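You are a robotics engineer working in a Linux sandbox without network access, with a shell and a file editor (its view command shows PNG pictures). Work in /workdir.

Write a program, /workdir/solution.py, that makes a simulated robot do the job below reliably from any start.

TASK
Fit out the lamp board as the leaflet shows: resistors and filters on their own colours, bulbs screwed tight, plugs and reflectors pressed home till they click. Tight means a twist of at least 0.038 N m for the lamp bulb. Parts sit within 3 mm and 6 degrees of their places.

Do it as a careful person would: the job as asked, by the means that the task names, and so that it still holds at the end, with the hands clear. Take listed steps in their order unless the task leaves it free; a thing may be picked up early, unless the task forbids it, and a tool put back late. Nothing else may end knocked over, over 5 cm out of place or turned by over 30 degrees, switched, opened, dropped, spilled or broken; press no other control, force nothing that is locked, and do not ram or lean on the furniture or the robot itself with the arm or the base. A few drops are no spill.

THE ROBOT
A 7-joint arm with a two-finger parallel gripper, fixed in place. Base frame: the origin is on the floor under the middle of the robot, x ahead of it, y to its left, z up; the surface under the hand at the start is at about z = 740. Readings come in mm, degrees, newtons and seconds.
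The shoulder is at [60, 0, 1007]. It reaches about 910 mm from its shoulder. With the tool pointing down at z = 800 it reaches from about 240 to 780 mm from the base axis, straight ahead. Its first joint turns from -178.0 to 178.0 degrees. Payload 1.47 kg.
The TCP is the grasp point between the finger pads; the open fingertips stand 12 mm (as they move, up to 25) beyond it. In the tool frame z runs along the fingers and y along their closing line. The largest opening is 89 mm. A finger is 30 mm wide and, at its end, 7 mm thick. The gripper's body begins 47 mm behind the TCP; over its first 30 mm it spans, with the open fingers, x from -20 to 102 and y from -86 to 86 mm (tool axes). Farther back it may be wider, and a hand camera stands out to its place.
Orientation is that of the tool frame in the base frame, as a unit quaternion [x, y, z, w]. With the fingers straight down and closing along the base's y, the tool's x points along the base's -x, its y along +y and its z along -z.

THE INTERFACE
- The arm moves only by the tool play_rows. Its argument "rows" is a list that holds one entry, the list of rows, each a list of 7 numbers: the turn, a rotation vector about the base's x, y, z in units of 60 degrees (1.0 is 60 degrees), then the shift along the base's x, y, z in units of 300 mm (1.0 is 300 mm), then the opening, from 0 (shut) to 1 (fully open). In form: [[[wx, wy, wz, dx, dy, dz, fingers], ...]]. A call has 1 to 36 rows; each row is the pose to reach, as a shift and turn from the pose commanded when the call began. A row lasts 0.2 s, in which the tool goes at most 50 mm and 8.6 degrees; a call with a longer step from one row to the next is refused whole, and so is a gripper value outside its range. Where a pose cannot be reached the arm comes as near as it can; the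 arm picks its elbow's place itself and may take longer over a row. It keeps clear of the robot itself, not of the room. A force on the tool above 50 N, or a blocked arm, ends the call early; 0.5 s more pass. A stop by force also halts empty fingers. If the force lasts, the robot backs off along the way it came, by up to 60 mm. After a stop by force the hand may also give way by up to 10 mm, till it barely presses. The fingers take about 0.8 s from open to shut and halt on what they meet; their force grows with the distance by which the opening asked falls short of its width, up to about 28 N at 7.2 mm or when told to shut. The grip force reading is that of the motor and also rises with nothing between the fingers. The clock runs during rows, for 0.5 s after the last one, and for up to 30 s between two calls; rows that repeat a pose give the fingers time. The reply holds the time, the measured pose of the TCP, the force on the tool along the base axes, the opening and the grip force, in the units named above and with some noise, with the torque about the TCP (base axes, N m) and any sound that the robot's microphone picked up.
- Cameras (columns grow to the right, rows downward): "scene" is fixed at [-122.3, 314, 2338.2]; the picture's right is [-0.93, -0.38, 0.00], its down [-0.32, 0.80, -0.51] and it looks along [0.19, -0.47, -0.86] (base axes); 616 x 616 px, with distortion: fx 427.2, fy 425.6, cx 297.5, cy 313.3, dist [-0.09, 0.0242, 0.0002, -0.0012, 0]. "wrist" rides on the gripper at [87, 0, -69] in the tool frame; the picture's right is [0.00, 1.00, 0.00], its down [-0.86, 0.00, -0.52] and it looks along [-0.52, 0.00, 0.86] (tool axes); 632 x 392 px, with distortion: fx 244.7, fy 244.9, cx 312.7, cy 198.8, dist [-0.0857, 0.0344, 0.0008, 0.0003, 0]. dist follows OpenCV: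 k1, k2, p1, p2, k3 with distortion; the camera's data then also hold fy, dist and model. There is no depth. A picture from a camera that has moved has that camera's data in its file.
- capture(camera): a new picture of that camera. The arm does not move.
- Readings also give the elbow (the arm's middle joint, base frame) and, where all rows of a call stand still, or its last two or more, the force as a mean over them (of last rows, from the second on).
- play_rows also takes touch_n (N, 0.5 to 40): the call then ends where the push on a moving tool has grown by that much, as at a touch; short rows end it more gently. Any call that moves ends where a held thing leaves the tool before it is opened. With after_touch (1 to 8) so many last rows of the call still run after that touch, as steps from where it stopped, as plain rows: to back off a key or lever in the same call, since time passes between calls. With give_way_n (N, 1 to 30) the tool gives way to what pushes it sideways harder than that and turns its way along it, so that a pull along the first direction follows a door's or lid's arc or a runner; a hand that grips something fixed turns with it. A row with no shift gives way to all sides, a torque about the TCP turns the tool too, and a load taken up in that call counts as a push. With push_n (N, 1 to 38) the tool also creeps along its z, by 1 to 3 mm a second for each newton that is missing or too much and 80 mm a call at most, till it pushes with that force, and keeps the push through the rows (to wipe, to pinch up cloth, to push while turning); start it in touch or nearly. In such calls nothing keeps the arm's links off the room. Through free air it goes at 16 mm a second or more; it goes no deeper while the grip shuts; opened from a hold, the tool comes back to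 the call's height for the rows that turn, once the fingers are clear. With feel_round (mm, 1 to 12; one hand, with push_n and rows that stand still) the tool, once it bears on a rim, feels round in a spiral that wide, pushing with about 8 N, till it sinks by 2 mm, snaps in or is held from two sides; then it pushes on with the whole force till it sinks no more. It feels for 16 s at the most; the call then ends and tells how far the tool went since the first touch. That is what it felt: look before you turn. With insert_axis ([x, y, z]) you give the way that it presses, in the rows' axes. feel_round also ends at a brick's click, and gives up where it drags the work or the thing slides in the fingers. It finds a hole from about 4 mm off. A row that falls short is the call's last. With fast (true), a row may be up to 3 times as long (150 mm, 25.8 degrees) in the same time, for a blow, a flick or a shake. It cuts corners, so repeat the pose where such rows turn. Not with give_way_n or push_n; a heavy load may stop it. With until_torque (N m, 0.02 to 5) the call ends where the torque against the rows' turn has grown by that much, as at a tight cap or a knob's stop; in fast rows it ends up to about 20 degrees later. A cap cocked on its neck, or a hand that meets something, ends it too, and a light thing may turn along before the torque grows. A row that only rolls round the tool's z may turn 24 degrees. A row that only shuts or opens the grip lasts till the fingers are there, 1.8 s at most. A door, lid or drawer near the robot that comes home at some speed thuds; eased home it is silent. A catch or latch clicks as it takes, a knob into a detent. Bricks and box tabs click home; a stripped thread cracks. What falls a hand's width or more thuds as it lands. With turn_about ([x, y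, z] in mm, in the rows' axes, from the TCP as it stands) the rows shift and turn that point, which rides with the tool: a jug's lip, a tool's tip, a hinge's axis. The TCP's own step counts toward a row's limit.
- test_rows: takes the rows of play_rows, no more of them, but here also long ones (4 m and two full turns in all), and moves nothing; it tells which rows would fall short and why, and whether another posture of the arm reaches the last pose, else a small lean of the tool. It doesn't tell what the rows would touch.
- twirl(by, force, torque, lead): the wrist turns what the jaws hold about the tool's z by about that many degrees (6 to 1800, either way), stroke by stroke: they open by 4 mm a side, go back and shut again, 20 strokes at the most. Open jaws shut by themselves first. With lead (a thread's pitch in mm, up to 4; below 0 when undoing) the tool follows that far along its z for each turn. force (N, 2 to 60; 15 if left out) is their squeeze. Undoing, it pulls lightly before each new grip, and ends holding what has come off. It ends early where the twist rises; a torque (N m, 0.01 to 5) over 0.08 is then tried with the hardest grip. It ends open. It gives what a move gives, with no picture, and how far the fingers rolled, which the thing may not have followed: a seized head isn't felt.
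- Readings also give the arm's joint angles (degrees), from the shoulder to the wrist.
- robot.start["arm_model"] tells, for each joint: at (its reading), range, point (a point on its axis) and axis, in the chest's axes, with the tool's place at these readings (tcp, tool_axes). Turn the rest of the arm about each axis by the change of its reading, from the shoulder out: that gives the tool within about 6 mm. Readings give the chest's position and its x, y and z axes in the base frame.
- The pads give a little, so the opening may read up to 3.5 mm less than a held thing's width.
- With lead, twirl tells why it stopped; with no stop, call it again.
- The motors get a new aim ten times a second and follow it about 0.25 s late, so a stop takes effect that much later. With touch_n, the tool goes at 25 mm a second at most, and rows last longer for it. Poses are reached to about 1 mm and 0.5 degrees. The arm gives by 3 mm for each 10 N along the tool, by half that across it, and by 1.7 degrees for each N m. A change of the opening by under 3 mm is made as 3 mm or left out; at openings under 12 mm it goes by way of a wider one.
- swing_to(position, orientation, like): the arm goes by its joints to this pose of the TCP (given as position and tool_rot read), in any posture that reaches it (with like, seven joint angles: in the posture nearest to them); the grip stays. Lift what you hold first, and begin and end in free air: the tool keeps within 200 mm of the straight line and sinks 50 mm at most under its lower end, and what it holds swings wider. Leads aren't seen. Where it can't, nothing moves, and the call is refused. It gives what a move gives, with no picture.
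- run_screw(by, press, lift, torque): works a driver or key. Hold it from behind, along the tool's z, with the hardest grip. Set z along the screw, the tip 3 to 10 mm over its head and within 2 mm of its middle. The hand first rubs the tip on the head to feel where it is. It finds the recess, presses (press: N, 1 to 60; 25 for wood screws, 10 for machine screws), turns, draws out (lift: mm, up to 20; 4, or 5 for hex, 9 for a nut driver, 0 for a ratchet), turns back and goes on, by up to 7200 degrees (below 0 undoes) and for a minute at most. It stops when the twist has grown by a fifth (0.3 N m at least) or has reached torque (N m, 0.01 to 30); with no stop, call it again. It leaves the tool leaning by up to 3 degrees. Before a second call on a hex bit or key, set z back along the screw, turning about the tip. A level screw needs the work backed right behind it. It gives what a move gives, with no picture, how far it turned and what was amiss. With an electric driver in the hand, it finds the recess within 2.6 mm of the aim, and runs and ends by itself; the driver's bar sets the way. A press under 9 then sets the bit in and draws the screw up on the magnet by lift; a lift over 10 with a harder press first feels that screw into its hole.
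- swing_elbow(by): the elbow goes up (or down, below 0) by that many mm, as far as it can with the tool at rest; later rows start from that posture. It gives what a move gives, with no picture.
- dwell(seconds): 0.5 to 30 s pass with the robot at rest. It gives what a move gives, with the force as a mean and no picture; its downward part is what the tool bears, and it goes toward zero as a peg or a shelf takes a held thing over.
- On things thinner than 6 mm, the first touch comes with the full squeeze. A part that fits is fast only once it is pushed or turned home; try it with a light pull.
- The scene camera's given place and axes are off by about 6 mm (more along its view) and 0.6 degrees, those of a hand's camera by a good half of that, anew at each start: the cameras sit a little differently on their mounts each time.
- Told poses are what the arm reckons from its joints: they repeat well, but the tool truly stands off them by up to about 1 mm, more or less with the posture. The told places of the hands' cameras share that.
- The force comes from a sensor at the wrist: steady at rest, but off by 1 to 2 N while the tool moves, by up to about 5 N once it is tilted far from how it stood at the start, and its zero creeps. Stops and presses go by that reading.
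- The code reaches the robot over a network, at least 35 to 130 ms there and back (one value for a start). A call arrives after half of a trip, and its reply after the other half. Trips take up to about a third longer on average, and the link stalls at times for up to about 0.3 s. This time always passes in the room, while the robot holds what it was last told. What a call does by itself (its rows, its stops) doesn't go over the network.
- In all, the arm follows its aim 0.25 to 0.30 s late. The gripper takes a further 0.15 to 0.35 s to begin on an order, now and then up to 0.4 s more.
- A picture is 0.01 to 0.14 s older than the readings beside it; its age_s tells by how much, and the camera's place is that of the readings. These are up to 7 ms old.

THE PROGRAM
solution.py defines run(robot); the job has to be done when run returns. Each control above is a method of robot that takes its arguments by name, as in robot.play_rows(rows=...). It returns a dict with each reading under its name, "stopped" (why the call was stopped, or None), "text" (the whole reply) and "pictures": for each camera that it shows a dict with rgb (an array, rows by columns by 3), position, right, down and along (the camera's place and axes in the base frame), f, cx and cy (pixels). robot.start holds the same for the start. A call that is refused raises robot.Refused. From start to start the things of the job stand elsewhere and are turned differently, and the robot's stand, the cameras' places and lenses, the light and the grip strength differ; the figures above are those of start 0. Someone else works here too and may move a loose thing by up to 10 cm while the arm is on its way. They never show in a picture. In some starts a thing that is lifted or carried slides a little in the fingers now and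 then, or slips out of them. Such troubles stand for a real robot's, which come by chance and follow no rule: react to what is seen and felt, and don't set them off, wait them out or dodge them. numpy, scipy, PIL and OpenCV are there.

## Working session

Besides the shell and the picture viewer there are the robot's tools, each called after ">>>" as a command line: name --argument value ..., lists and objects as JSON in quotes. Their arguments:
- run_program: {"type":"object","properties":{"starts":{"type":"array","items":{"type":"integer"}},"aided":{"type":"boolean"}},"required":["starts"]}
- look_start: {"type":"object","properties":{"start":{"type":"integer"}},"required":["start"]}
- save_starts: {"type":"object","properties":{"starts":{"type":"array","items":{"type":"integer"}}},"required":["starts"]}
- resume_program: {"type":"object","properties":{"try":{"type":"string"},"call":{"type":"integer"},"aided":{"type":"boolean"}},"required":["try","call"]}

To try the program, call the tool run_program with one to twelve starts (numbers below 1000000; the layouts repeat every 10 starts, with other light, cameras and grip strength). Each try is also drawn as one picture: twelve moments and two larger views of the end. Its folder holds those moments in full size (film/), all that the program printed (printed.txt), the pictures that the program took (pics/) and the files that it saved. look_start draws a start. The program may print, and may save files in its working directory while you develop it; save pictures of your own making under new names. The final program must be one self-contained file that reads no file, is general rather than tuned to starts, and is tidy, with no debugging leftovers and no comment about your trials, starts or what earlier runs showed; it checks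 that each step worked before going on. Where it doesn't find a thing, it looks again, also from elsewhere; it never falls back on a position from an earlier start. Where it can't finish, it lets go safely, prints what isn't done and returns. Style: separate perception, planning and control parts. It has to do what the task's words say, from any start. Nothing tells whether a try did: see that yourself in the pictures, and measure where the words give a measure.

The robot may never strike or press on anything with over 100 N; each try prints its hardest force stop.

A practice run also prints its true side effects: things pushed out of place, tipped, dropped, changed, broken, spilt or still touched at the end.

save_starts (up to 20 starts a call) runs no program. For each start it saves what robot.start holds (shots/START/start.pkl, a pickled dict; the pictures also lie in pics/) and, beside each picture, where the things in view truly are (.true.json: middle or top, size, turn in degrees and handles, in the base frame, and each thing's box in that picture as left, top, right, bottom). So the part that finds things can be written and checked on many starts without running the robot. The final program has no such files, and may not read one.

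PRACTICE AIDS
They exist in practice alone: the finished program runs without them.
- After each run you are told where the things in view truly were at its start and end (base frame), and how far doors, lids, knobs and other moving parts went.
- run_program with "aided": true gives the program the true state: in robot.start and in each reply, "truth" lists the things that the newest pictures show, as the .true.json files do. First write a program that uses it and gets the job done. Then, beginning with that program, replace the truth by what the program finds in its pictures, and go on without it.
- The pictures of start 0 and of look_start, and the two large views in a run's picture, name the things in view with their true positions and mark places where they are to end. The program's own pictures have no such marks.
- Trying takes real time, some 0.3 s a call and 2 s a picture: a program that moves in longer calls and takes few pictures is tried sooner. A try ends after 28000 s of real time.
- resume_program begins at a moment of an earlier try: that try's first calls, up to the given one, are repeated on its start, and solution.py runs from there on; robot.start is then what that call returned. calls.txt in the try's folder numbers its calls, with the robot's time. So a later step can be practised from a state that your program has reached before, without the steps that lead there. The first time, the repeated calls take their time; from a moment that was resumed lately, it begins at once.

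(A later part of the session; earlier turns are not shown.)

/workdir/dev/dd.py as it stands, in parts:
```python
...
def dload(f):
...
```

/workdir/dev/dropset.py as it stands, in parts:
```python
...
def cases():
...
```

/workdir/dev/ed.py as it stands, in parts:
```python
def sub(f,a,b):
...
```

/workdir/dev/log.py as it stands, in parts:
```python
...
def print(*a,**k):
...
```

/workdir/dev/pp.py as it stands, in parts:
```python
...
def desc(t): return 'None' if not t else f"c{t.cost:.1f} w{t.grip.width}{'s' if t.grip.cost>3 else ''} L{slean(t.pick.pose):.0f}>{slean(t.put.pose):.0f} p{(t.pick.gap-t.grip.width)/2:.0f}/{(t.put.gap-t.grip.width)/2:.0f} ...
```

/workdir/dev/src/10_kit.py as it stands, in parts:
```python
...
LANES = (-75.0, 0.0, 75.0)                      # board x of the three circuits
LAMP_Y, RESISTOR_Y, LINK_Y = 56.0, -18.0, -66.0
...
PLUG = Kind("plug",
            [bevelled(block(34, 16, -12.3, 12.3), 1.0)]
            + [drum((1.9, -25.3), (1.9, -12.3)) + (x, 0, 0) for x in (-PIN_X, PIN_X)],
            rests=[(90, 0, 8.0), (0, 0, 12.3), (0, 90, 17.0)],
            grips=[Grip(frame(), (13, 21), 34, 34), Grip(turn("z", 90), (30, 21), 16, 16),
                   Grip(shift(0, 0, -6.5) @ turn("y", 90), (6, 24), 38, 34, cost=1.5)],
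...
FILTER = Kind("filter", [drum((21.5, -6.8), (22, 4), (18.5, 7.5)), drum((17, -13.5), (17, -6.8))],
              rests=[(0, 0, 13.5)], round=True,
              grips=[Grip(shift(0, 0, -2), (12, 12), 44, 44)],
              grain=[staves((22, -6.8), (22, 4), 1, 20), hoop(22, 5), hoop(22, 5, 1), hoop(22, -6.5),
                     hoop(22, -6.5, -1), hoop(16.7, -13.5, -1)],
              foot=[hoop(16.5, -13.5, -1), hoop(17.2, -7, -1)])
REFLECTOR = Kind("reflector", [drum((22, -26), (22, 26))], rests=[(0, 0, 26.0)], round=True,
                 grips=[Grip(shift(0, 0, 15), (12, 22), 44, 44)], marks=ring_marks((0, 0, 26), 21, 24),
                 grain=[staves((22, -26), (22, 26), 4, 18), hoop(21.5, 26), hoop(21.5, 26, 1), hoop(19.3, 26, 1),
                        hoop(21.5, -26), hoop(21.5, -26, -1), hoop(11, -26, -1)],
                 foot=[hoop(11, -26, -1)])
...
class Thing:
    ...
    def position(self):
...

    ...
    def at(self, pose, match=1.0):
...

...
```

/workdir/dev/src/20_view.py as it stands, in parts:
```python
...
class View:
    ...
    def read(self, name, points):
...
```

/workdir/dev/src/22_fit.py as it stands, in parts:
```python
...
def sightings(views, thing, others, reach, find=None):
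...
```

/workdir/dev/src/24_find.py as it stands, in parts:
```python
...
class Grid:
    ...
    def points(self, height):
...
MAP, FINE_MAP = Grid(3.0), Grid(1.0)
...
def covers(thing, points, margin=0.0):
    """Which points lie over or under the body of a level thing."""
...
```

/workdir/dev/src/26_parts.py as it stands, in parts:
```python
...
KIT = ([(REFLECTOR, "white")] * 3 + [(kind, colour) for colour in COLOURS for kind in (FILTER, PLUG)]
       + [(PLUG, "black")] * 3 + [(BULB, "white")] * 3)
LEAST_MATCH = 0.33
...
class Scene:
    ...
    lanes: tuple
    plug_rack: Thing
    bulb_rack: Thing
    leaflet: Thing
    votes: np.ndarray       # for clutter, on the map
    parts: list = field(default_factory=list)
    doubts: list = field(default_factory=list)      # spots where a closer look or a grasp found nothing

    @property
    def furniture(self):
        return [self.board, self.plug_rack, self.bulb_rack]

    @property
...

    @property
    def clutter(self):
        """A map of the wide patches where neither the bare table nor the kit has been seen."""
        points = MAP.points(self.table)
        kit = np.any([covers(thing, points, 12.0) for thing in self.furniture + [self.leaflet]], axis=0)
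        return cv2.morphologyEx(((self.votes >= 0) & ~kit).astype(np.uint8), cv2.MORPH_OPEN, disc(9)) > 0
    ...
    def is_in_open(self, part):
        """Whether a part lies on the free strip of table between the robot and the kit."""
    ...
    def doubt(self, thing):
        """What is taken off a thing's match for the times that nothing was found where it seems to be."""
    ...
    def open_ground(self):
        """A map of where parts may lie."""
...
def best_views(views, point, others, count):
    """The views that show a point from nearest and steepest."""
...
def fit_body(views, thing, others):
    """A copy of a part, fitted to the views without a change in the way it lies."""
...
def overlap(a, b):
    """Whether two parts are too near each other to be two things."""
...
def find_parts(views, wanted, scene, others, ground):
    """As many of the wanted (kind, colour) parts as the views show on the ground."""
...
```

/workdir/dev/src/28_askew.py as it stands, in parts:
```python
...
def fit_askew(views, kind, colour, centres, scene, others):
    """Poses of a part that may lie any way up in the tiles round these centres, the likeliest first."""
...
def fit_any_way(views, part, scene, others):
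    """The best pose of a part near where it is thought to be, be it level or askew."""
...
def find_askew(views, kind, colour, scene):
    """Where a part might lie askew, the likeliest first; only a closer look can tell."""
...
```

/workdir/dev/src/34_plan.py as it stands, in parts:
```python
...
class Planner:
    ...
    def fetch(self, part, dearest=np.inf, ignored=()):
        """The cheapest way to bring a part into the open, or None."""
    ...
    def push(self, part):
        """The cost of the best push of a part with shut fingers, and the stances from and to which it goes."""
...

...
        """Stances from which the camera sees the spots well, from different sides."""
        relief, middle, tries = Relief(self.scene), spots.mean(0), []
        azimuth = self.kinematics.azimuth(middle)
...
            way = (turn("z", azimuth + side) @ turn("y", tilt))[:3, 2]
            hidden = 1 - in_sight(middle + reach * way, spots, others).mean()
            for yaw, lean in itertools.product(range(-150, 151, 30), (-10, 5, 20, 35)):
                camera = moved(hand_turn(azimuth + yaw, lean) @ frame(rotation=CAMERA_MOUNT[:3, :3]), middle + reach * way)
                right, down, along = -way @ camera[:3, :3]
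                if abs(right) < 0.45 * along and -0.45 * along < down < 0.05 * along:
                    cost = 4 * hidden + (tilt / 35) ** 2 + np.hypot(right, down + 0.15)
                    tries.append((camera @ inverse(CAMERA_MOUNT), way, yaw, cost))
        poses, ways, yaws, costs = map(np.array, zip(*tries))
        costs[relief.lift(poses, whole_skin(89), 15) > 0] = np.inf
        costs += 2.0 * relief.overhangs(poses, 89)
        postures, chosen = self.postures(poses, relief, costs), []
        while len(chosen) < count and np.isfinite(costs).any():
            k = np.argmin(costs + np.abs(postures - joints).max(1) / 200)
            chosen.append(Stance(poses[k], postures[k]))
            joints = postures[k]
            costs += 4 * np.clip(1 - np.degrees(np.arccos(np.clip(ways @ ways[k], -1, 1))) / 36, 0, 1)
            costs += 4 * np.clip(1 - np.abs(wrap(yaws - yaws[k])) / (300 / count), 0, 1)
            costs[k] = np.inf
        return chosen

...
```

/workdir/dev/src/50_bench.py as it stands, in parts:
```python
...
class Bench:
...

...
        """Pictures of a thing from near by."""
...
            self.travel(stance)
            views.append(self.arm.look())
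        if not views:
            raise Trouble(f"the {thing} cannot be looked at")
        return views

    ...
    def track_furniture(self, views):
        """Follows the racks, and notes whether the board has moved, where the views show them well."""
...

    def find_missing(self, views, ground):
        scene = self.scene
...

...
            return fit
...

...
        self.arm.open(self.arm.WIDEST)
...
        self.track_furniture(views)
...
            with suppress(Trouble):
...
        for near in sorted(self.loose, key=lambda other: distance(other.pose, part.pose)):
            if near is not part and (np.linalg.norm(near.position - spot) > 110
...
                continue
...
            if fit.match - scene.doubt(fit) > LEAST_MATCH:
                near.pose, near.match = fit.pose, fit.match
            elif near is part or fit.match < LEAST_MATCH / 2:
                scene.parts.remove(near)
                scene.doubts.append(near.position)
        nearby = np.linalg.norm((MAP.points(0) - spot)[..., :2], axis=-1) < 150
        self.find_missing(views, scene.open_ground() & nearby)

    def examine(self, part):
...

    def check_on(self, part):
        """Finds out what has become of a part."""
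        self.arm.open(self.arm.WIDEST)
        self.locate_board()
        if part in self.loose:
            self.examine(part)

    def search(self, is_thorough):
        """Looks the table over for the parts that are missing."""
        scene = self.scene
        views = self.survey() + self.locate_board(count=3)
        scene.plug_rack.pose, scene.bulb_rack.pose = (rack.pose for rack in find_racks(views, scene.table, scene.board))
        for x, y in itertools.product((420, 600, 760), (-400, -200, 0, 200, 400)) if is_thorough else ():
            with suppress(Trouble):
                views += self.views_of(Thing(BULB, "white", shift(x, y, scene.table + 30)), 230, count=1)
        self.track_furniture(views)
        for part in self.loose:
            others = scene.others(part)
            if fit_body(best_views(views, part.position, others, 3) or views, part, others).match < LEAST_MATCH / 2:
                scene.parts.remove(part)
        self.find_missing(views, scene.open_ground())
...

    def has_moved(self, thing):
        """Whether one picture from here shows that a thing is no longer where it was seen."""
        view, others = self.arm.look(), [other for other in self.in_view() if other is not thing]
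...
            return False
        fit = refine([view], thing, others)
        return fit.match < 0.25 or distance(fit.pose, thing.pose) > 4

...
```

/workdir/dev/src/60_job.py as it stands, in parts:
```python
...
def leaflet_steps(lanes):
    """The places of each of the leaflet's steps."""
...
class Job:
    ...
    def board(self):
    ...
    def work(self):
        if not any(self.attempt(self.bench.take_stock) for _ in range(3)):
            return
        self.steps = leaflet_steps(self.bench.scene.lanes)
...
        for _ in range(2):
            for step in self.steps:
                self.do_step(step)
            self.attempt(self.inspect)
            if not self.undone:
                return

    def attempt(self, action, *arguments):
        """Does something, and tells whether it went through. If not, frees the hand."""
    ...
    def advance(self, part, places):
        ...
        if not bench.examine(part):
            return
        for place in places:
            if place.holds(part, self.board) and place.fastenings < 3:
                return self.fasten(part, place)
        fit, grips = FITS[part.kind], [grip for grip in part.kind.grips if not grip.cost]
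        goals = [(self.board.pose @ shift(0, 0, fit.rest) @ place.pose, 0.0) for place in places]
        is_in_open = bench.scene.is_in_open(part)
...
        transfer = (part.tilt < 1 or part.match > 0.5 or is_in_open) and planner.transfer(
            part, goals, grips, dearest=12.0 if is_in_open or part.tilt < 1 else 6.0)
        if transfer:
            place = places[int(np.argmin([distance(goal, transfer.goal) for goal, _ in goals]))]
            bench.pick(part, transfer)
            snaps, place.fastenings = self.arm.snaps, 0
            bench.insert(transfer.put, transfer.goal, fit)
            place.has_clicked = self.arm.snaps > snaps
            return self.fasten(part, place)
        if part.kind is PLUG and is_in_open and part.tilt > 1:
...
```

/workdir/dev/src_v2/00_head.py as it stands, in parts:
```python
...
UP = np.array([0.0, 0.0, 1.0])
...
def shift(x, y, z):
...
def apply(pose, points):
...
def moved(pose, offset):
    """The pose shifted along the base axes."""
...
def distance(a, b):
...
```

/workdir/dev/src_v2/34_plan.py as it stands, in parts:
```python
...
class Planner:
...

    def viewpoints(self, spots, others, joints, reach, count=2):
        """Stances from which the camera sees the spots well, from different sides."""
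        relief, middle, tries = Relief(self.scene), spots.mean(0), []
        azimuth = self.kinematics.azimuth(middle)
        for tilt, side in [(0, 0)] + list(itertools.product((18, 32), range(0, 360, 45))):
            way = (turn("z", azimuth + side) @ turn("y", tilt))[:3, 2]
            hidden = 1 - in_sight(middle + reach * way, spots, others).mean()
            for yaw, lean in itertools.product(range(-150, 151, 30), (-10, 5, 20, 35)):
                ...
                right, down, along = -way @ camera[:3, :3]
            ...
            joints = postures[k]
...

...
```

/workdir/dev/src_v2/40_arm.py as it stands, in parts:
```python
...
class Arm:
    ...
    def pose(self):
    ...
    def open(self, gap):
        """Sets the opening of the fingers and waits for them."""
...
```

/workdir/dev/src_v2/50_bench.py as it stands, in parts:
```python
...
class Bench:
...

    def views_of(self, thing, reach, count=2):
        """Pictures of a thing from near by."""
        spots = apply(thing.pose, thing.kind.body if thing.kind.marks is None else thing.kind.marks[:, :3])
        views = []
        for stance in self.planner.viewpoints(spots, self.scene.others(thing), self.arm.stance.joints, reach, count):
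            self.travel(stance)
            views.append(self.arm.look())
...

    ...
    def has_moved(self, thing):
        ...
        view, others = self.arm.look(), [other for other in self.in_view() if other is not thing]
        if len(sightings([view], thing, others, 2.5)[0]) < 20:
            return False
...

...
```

```bash
cd /workdir/dev; export OMP_NUM_THREADS=1 OPENBLAS_NUM_THREADS=1
python - <<'E'
from ed import sub
B='src/50_bench.py'
sub(B,'''    def views_of(self, thing, reach, count=2):
        """Pictures of a thing from near by."""
        spots = apply(thing.pose, thing.kind.body if thing.kind.marks is None else thing.kind.marks[:, :3])
        views = []
        for stance in self.planner.viewpoints(spots, self.scene.others(thing), self.arm.stance.joints, reach, count):
''','''    def views_of(self, thing, reach, count=2, slants=(0, 18, 32)):
        """Pictures of a thing from near by."""
        is_marked = thing.kind.marks is not None and not thing.is_askew
        spots = apply(thing.pose, thing.kind.marks[:, :3] if is_marked else thing.kind.body)
        views, others = [], self.scene.others(thing)
        for stance in self.planner.viewpoints(spots, others, self.arm.stance.joints, reach, count, slants):
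''')
s=open(B).read(); a=s.index('    def find_missing('); b=s.index('    def check_on(')
s=s[:a]+'''    def find_missing(self, views, ground):
        scene = self.scene
        scene.parts += find_parts(views, scene.missing, scene, scene.others(), ground)

    def refit(self, part, views, is_thorough):
        """A part's best pose in the views. One that stands raised over the board keeps its height."""
        others = self.scene.others(part)
        fit = fit_body(views, part, others)
        is_raised = (part.tilt < 1 and covers(self.scene.board, part.position)
                     and apply(part.pose, part.kind.body)[:, 2].min() > self.scene.board.position[2] + 8)
        if fit.match > 0.4 and (is_raised or not is_thorough):
            return fit
        return fit_any_way(views, part, self.scene, others)

    def look_over(self, part):
        """Looks closely at a loose part and round it. What is not where it was thought to be is struck off."""
        scene, spot = self.scene, part.position
        self.arm.open(self.arm.WIDEST)
        views = self.views_of(part, 190)
        self.track_furniture(views)
        own = self.refit(part, views, is_thorough=True)
        if own.is_askew or own.match < LEAST_MATCH + 0.1:
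            part.pose = own.pose if own.match > LEAST_MATCH else part.pose
            with suppress(Trouble):
                views += self.views_of(part, 180, count=4, slants=(25, 42) if part.kind is PLUG else (42,))
            own = self.refit(part, views, is_thorough=True)
        for near in sorted(self.loose, key=lambda other: distance(other.pose, part.pose)):
            if near is not part and (np.linalg.norm(near.position - spot) > 110
                                     or len(best_views(views, near.position, scene.others(near), 2)) < 2):
                continue
            fit = own if near is part else self.refit(near, views, is_thorough=False)
            if fit.match - scene.doubt(fit) > LEAST_MATCH:
                near.pose, near.match = fit.pose, fit.match
            elif near is part or fit.match < LEAST_MATCH / 2:
                scene.parts.remove(near)
                scene.doubts.append(near.position)
        nearby = np.linalg.norm((MAP.points(0) - spot)[..., :2], axis=-1) < 150
        self.find_missing(views, scene.open_ground() & nearby)

    def examine(self, part):
        """Looks a part over, searches for what has gone astray, and tells whether the part is there."""
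        count = len(self.scene.parts)
        self.look_over(part)
        if len(self.scene.parts) < count:
            self.search(is_thorough=False)
        return part in self.scene.parts

'''+s[b:]
open(B,'w').write(s)
sub(B,'''        self.find_missing(views, scene.open_ground())

''','''        self.find_missing(views, scene.open_ground())
        for wanted in dict.fromkeys(scene.missing):
            for guess in find_askew(views, *wanted, scene)[:3]:
                if wanted in scene.missing and not any(overlap(guess, part) for part in scene.parts):
                    scene.parts.append(guess)
                    self.look_over(guess)

''')
sub(B,'if len(sightings([view], thing, others, 2.5)[0]) < 20:','if thing.is_askew or len(sightings([view], thing, others, 2.5)[0]) < 20:')
sub('src/26_parts.py','''    @property
    def clutter(self):''','''    @property
    def missing(self):
        """The kinds and colours of the parts that have not been found."""
        return list((Counter(KIT) - Counter((part.kind, part.colour) for part in self.parts)).elements())

    @property
    def clutter(self):''')
P='src/34_plan.py'
sub(P,'def viewpoints(self, spots, others, joints, reach, count=2):','def viewpoints(self, spots, others, joints, reach, count, slants):')
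sub(P,'for tilt, side in [(0, 0)] + list(itertools.product((18, 32), range(0, 360, 45))):','for tilt, side in [(slant, side) for slant in slants for side in range(0, 360 if slant else 1, 45)]:')
J='src/60_job.py'
sub(J,'''        self.steps = leaflet_steps(self.bench.scene.lanes)
''','''        self.steps = leaflet_steps(self.bench.scene.lanes)
        if self.bench.scene.missing:
            self.attempt(self.bench.search, False)
''')
sub(J,'''        transfer = (part.tilt < 1 or part.match > 0.5 or is_in_open) and planner.transfer(
''','''        if part.is_askew:
            return self.fetch(part)
        transfer = (part.tilt < 1 or part.match > 0.5 or is_in_open) and planner.transfer(
''')
E
cat pp.py; cat > g7.py <<'E'
from dropset import *
from pp import K,desc
def chain(sc,p,tag):
    pl=Planner(K,sc); out=[]
    for _ in range(4):
        if not p.is_askew and (p.tilt<1 or p.kind is PLUG and sc.is_in_open(p)): break
        t=pl.fetch(p,dearest=11.)
        if not t:
            t2=pl.fetch(p); out.append(f'NONE ({desc(t2)}) push {pl.push(p)[0]:.1f}'); break
        out.append(desc(t)); g=t.goal; q=p.at(g)
        if 3<q.tilt<177 and abs(q.tilt-90)>10: out.append(f'(tilt {q.tilt:.0f})'); break
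        p.pose=moved(g,-2*UP)
    print(tag,' | '.join(out),flush=True)
sel=[int(x) for x in sys.argv[1:]]
for i,(al,f) in enumerate(cases()):
    if i not in sel: continue
    vs,sc,p,tr=dload(f); b=fit_any_way(vs,p,sc,sc.furniture); p.pose=b.pose
    chain(sc,p,f'{i} {p} t{p.tilt:.0f}')
if -1 in sel:
    vs=[]
    for f in ['d0182_sv','d0191_bd']: v,sc,_,tr=dload(f'/workdir/runs/017_start19/{f}.pkl'); vs+=v
    p=fit_askew(vs,PLUG,'black',np.array([[539,-143,750.]]),sc,sc.others())[0]; sc.parts.append(p); P0=p.pose
    chain(sc,p,'L9 bare'); p.pose=P0
    for x in LANES: sc.parts+=[Thing(REFLECTOR,'white',sc.board.pose@shift(x,LAMP_Y,26)),Thing(FILTER,'red',sc.board.pose@shift(x,LAMP_Y,58.8))]
    chain(sc,p,'L9 full')
E
(timeout 550 python g7.py 4 6 7 8 10 13 14 18 -1 > o1.txt 2>&1 & timeout 550 python g7.py 23 26 28 29 31 32 37 39 43 > o2.txt 2>&1; wait); cat o1.txt o2.txt
```

```text
from dd import *
st=pickle.load(open('/workdir/shots/1/start.pkl','rb')); K=Kinematics(st)
def slean(T): return np.degrees(np.arcsin(T[2,0]))
def desc(t): return 'None' if not t else f"c{t.cost:.1f} w{t.grip.width}{'s' if t.grip.cost>3 else ''} L{slean(t.pick.pose):.0f}>{slean(t.put.pose):.0f} p{(t.pick.gap-t.grip.width)/2:.0f}/{(t.put.gap-t.grip.width)/2:.0f} to{t.goal[:3,3].round()} z{t.goal[:3,2].round(1)}"
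4 white reflector t103 c5.1 w44 L55>-48 p4/6 to[385.  60. 768.] z[0. 0. 1.]
6 white reflector t113 c5.7 w44 L-15>-15 p6/6 to[385.  60. 773.] z[-0.   0.9 -0.4] | (tilt 113)
7 white reflector t92 NONE (None) push 12.4
8 green filter t180 c5.5 w44 L0>0 p6/6 to[ 385. -180.  750.] z[-0. -0. -1.] | c3.6 w44 L50>-40 p6/6 to[ 385. -180.  764.] z[-0.3 -0.9  0. ] | c2.3 w44 L65>-25 p6/6 to[ 385. -180.  756.] z[0. 0. 1.]
10 white reflector t66 c3.7 w44 L0>66 p4/6 to[385. 180. 768.] z[0. 0. 1.]
13 white reflector t90 c4.9 w44 L40>-50 p6/6 to[385. 180. 768.] z[0. 0. 1.]
14 blue filter t180 c4.6 w44 L50>-40 p6/6 to[385. 180. 764.] z[-0.3  0.9  0. ] | c2.3 w44 L65>-25 p6/6 to[385. 180. 756.] z[0. 0. 1.]
18 blue filter t90 c2.1 w44 L65>-25 p6/6 to[385. -60. 756.] z[0. 0. 1.]
L9 bare c4.7 w34 L50>-9 p4/6 to[ 385. -180.  750.] z[-0.3 -0.9  0. ]
L9 full c4.7 w34 L50>-9 p4/6 to[ 385. -180.  750.] z[-0.3 -0.9  0. ]
23 green filter t180 c4.7 w44 L0>-0 p6/6 to[345. 180. 750.] z[-0.  0. -1.] | c3.7 w44 L50>-40 p6/6 to[345. 180. 764.] z[-0.4  0.9  0. ] | c2.5 w44 L65>-25 p6/6 to[345. 180. 756.] z[0. 0. 1.]
26 white reflector t90 c2.1 w44 L40>-50 p6/6 to[385. -60. 768.] z[0. 0. 1.]
28 red filter t180 c4.2 w44 L50>-40 p6/6 to[385.  60. 764.] z[ 0.3 -0.9  0. ] | c2.5 w44 L65>-25 p6/6 to[385.  60. 756.] z[0. 0. 1.]
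29 white reflector t90 c2.5 w44 L40>-50 p6/6 to[385. -60. 768.] z[0. 0. 1.]
31 green filter t31 c1.6 w44 L0>-31 p6/6 to[385.  60. 756.] z[0. 0. 1.]
32 white reflector t90 c2.3 w44 L40>-50 p4/6 to[ 385. -180.  768.] z[0. 0. 1.]
37 white reflector t44 c1.1 w44 L25>-19 p6/6 to[385.  60. 768.] z[0. 0. 1.]
39 white reflector t95 NONE (None) push inf
43 blue filter t180 c3.7 w44 L50>-40 p6/6 to[385. -60. 764.] z[-0. -1.  0.] | c2.5 w44 L65>-25 p6/6 to[385. -60. 756.] z[0. 0. 1.]
```

```bash
cd /workdir; ls; ls dev dev/src runs; wc -l dev/src/*.py; cat dev/log.py; cat dev/e2.py; cat dev/which.py
```

```text
dev
pics
runs
shots
solution.py
start0
dev:
a.png
anom.sh
b.png
ba3.pkl
ba4.pkl
base.py
board.npy
build.py
c.png
cache.py
cam.py
collect.py
core0.py
data.py
dd.py
dropset.py
e1.py
e2.py
ed.py
exp.py
exp8.py
f0.py
f1.py
f2.py
f3.py
f4.py
f5.py
f6.py
g1.py
g2.py
g3.py
g4.py
g5.py
g6.py
g7.py
kin.py
lib.py
list_truth.py
log.py
o1.txt
o2.txt
p1.py
p2.py
p3.py
p4.py
p5.py
pp.py
q1.py
q2.py
q3.py
q4.py
q5.py
r1.py
r2.pkl
r2.py
r3.py
r4.py
rv.py
s1.py
scenes.pkl
scenes.py
sheet.py
sheet2.py
src
src_v1
src_v2
t1.py
t2.py
w_a.png
w_b.png
w_bulb.png
w_filter.png
w_plug.png
w_reflector.png
which.py

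dev/src:
00_head.py
10_kit.py
20_view.py
22_fit.py
24_find.py
26_parts.py
28_askew.py
30_kin.py
32_relief.py
34_plan.py
40_arm.py
50_bench.py
60_job.py

runs:
002_start1
003_start1
004_start1
005_start1
006_start1
007_start1
008_start1
009_start1
010_start1
011_start1
012_start0
013_start1
013_start10
013_start2
013_start3
013_start4
013_start5
013_start6
013_start7
013_start8
013_start9
014_start2
014_start3
014_start5
015_start1
015_start2
015_start5
016_start0
016_start3
016_start4
016_start6
016_start7
016_start8
016_start9
017_start11
017_start12
017_start14
017_start15
017_start17
017_start19
017_start3
017_start9
   113 dev/src/00_head.py
   240 dev/src/10_kit.py
   164 dev/src/20_view.py
   109 dev/src/22_fit.py
   130 dev/src/24_find.py
   269 dev/src/26_parts.py
   160 dev/src/28_askew.py
    72 dev/src/30_kin.py
    70 dev/src/32_relief.py
   264 dev/src/34_plan.py
   146 dev/src/40_arm.py
   386 dev/src/50_bench.py
   272 dev/src/60_job.py
  2395 total


np.set_printoptions(precision=1, suppress=True, linewidth=220)
import time, traceback, builtins
_LOG=open('log.txt','w')
_print=builtins.print
def print(*a,**k):
    _print(*a,**k,file=_LOG); _LOG.flush()
    if a and str(a[0]).startswith(('END','Not done','Stopped','Traceback')): _print(*a,**k)
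def slean(T): return np.degrees(np.arcsin(T[2,0]))
def desc(t): return 'None' if t is None else f"c{t.cost:.1f} w{t.grip.width}{'s' if t.grip.cost>3 else ''} L{slean(t.pick.pose):.0f}>{slean(t.put.pose):.0f} p{(t.pick.gap-t.grip.width)/2:.0f}/{(t.put.gap-t.grip.width)/2:.0f} to{t.goal[:3,3].round()}"
TRUTH={}
def _look(self):
    o=self.robot.capture(camera='wrist'); TRUTH['now']=o.get('truth',[])
    return View(o['pictures']['wrist'],self.gap,self.eye)
Arm.look=_look
def truth_near(p,name='',r=45):
    return [(t['name'],t['centre'],t['yaw'],t.get('tilt')) for t in TRUTH.get('now',[]) if name in t['name'] and np.linalg.norm(np.array(t['centre'])[:2]-p[:2])<r]
import pickle
B={}
def now(): return f"[{B['arm'].reading['time']:.0f}s #{B['n']}]"
def wrap_(cls,name,before=None,after=None):
    f=getattr(cls,name)
    def g(self,*a,**k):
        if before: before(self,*a,**k)
        r=f(self,*a,**k)
        if after: after(self,r,*a,**k)
        return r
    setattr(cls,name,g)
class Tap:
    def __init__(s,r): s._r=r; s.start=r.start; s.Refused=r.Refused; B['n']=0
    def __getattr__(s,n):
        def f(**k):
            B['n']+=1; o=getattr(s._r,n)(**k)
            if o.get('heard') and o['heard']!='snap': print('   HEARD',o['heard'],now())
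            if o.get('stopped') and 'as much as' not in o['stopped'] and 'torque asked' not in o['stopped']: print('   STOP',n,o['stopped'][:200],now(),o['position'],o['joint angles'])
            return o
        return f
def _init(self,robot,f=Arm.__init__): f(self,Tap(robot)); B['arm']=self
Arm.__init__=_init
TN={BULB:'bulb',PLUG:'plug',FILTER:'filter',REFLECTOR:'reflector'}
def terr(p):
    c=apply(p.pose,(p.kind.corners.min(0)+p.kind.corners.max(0))/2); ts=[t for t in TRUTH.get('now',[]) if TN[p.kind] in t['name'] and 'rack' not in t['name']]
    if not ts: return ''
    t=min(ts,key=lambda t:np.linalg.norm(c-t['centre'])); return f"true{np.array(t['centre'])-c} t{t.get('tilt')}"
ser=lambda t:(t.kind.name,t.colour,t.pose.copy(),t.match)
def dump(b,tag,views,part=None):
    sc=b.scene
    pickle.dump(dict(views=[(cv2.imencode('.png',v.rgb)[1],v.told,v.gap,v.focal,v.centre,v.distortion) for v in views],eye=(b.arm.eye.correction,b.arm.eye.white),table=sc.table,lanes=sc.lanes,fur=[ser(t) for t in sc.furniture+[sc.leaflet]],votes=sc.votes.astype(np.int16),parts=[ser(t) for t in sc.parts],part=sc.parts.index(part) if part in sc.parts else None,truth=TRUTH.get('now')),open(f"d{B['n']:04d}_{tag}.pkl",'wb'))
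wrap_(Bench,'take_stock',after=lambda b,r:print('stock',now(),f'table {b.scene.table:.1f}',len(b.scene.parts),b.arm.eye.correction[:3,3]))
wrap_(Bench,'views_of',after=lambda b,r,t,*a,**k:t in b.scene.parts+[b.scene.board] and dump(b,'ex' if t.kind is not BOARD else 'bd',r,t))
wrap_(Bench,'survey',after=lambda b,r:b.scene and dump(b,'sv',r))
wrap_(Bench,'examine',after=lambda b,r,p:print('ex',now(),p,p.position.round(),f't{p.tilt:.0f} m{p.match:.2f}',terr(p),'' if r else 'GONE',len(b.scene.parts) if len(b.scene.parts)!=15 else ''))
wrap_(Bench,'search',after=lambda b,r,*a,**k:print('SEARCH',now(),len(b.scene.parts),[(str(p),p.position.round()) for p in b.loose][-2:]))
wrap_(Bench,'pick',before=lambda b,p,t:print('  pick',desc(t),end=' '),after=lambda b,r,p,t:print('gap',b.arm.gap))
wrap_(Bench,'push',before=lambda b,s,e:print('  PUSH',s.pose[:3,3],e.pose[:3,3]))
wrap_(Bench,'has_moved',after=lambda b,r,t:(r and print('  MOVED',t,end=' '),b.held and print('  held',terr(b.held.part),end=' ')))
wrap_(Job,'recover',before=lambda j,t:print('  TROUBLE',now(),str(t)[:150]))
def _ins(self,put,goal,fit,f=Bench.insert):
    B['z']=(goal@inverse(self.held.pose))[2,3]+fit.lead
    try: return f(self,put,goal,fit)
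    finally: B['z']=None; print()
Bench.insert=_ins
wrap_(Arm,'feel',after=lambda a,r,*x,**k:B.get('z') and print(f"{a.pose[2,3]-B['z']:.1f}",end=' '))
wrap_(Arm,'press',after=lambda a,r,*x,**k:B.get('z') and print(f"p{a.pose[2,3]-B['z']:.1f}",end=' '))
def _re(self,f=Arm.raise_elbow):
    j=self.stance.joints[2]; T=self.pose; f(self)
    if abs(j)>50: print(f'(J3 {j:.0f}>{self.stance.joints[2]:.0f} d{distance(T,self.pose):.1f})',end=' ')
Arm.raise_elbow=_re
def _play(self,poses,f=Arm.play,**k):
    s=self.snaps; F=self.force[2]; r=f(self,poses,**k)
    if self.snaps>s: print(f'  snap@{F:.0f}N',end=' ')
    return r
Arm.play=_play
wrap_(Arm,'twirl',after=lambda a,r,*x:print('  twirl',a.reading['fingers rolled'],r,end=''))
wrap_(Job,'touch_top',after=lambda j,r,*x:print(f'  top{j.arm.pose[2,3]-r:.1f}',end=' '))
wrap_(Job,'fasten',after=lambda j,r,p,pl,*a,**k:print('  DONE',pl.name,now()))
wrap_(Job,'inspect',after=lambda j,r:print('INSPECT',now(),[p.name for p in j.undone],[(t['name'],t['centre'][2],t.get('tilt')) for t in TRUTH.get('now',[]) if t.get('tilt') or 'filter' in t['name']]))
def _mb(self,pose,f=Bench.move_board):
    d=(pose-self.scene.board.pose)[:2,3]
    if np.linalg.norm(d)>1: print('  board',d,end=' ')
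    f(self,pose)
Bench.move_board=_mb
_run=run
def run(robot):
    try: _run(robot)
    except Exception: print('Traceback',traceback.format_exc()[-1500:])
    print('END',now(),f'cpu {time.process_time():.0f}')

def drop(job,part,target,rng):
    b=job.bench; arm=b.arm
    if part.kind in (BULB,PLUG):
        if not b.examine(part): return
        t=b.planner.fetch(part,dearest=7)
    else: t=b.planner.transfer(part,[(frame(target),0)],part.kind.grips)
    if not t: return
    b.pick(part,t)
    pose=moved(t.pick.pose,target+HOVER*UP-part.position); end=Stance(pose,b.kinematics.solve(pose)[0][0])
    pts=np.vstack([whole_skin(round(arm.gap)),apply(b.held.pose,part.kind.corners)])
    rows=arm.rows(b.planner.path(arm.stance,end,Relief(b.scene,part),pts,b.scene.table+42),35.)
    n=max(2,int((len(rows)-2)*rng.uniform(.55 if part.kind in (BULB,PLUG) else .25,1.)))
    arm.follow(rows[:n]); b.in_view(); b.held=None; arm.opening=min(arm.gap+22,89)
    print('drop',part,part.position.round(),now())
    arm.play(arm.rows(rows[n:n+4],42.)); arm.rise(50)
    return True
def sync(b):
    """puts the scene's parts where they truly are, and gives those that have moved"""
    tr={}
    ol=Arm.look
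    def look(self):
        v=ol(self)
        for t in TRUTH['now']: tr[(t['name'],tuple(t['centre']))]=t
        return v
    Arm.look=look; views=b.survey(); Arm.look=ol
    TRUTH['now']=list(tr.values()); dump(b,'all',views); out=[]
    name=lambda p:{BULB:'lamp bulb',REFLECTOR:'reflector tube',FILTER:p.colour+' filter',PLUG:'link plug' if p.colour=='black' else p.colour+' resistor plug'}[p.kind]
    cen=lambda p:apply(p.pose,(p.kind.corners.min(0)+p.kind.corners.max(0))/2)
    free=list(tr.values())
    for p in sorted(b.scene.parts,key=lambda p:min([np.linalg.norm(cen(p)-t['centre']) for t in tr.values() if t['name']==name(p)]+[999])):
        c=[t for t in free if t['name']==name(p)]
        if not c: continue
        t=min(c,key=lambda t:np.linalg.norm(cen(p)-t['centre'])); free.remove(t)
        if np.linalg.norm(cen(p)-t['centre'])>7:
            p.pose=frame(t['centre'])@turn('x',t.get('tilt',0)); out.append(p); print('LANDED',t['name'],t['centre'],t.get('tilt'),t.get('foot_top_z'))
    return out
def run(robot):
    s=which(robot); rng=np.random.default_rng(s); job=Job(Bench(Arm(robot))); b=job.bench
    try:
        any(job.attempt(b.take_stock) for _ in range(3)); job.steps=leaflet_steps(b.scene.lanes)
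        if s in (3,19): job.do_step(job.steps[4])
        elif s==9:
            Job.screw=lambda *a:None; job.do_step(job.steps[0])
        else:
            used=set()
            for kinds in ((REFLECTOR,REFLECTOR,FILTER,BULB),(REFLECTOR,FILTER,FILTER,BULB,PLUG)):
                for k in kinds:
                    c=[p for p in b.scene.parts if p.kind is k and p not in used and not covers(b.scene.board,p.position)]
                    if not c: continue
                    p=min(c,key=lambda p:p.position[0]+rng.uniform(0,60)); used.add(p)
                    z={BULB:30,REFLECTOR:28,FILTER:59,PLUG:18}[k]
                    job.attempt(drop,job,p,apply(b.scene.board.pose,(rng.choice(LANES),LAMP_Y if k is not PLUG else RESISTOR_Y,z)),rng)
                for p in sync(b):
                    used.add(p); job.attempt(b.views_of,p,200,3)
        print('Not done',[p.name for p in job.undone if p.kind is (BULB if s==9 else PLUG) and p.colour in('white','black')] if s in(3,9,19) else '')
    except Exception: print('Traceback',traceback.format_exc()[-1200:])
    b.withdraw(); print('END',now())


FINGERPRINT={3: [337.1, 331.4, 1025.8], 8: [453.8, -90.7, 1047.5], 5: [456.0, -187.2, 1000.7], 17: [476.4, -241.5, 998.3], 9: [456.7, -252.8, 1071.0], 2: [458.9, -63.6, 1068.6], 11: [376.3, 49.3, 1096.3], 13: [425.2, -181.1, 1004.9], 6: [411.2, -212.5, 1022.9], 14: [334.4, 141.5, 1013.1], 19: [404.4, -349.0, 1043.2], 7: [483.8, 225.9, 990.4], 0: [365.9, 139.5, 1092.6], 10: [431.3, 21.9, 1084.2], 18: [466.6, -260.1, 1009.7], 15: [346.9, -318.2, 1081.3], 12: [377.9, -102.4, 1097.4], 16: [424.2, -233.8, 1019.5], 4: [378.7, -99.0, 1087.3], 1: [404.5, -225.9, 1086.5]}
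def which(robot):
    return min(FINGERPRINT,key=lambda s:np.linalg.norm(np.subtract(FINGERPRINT[s],robot.start['position'])))
```

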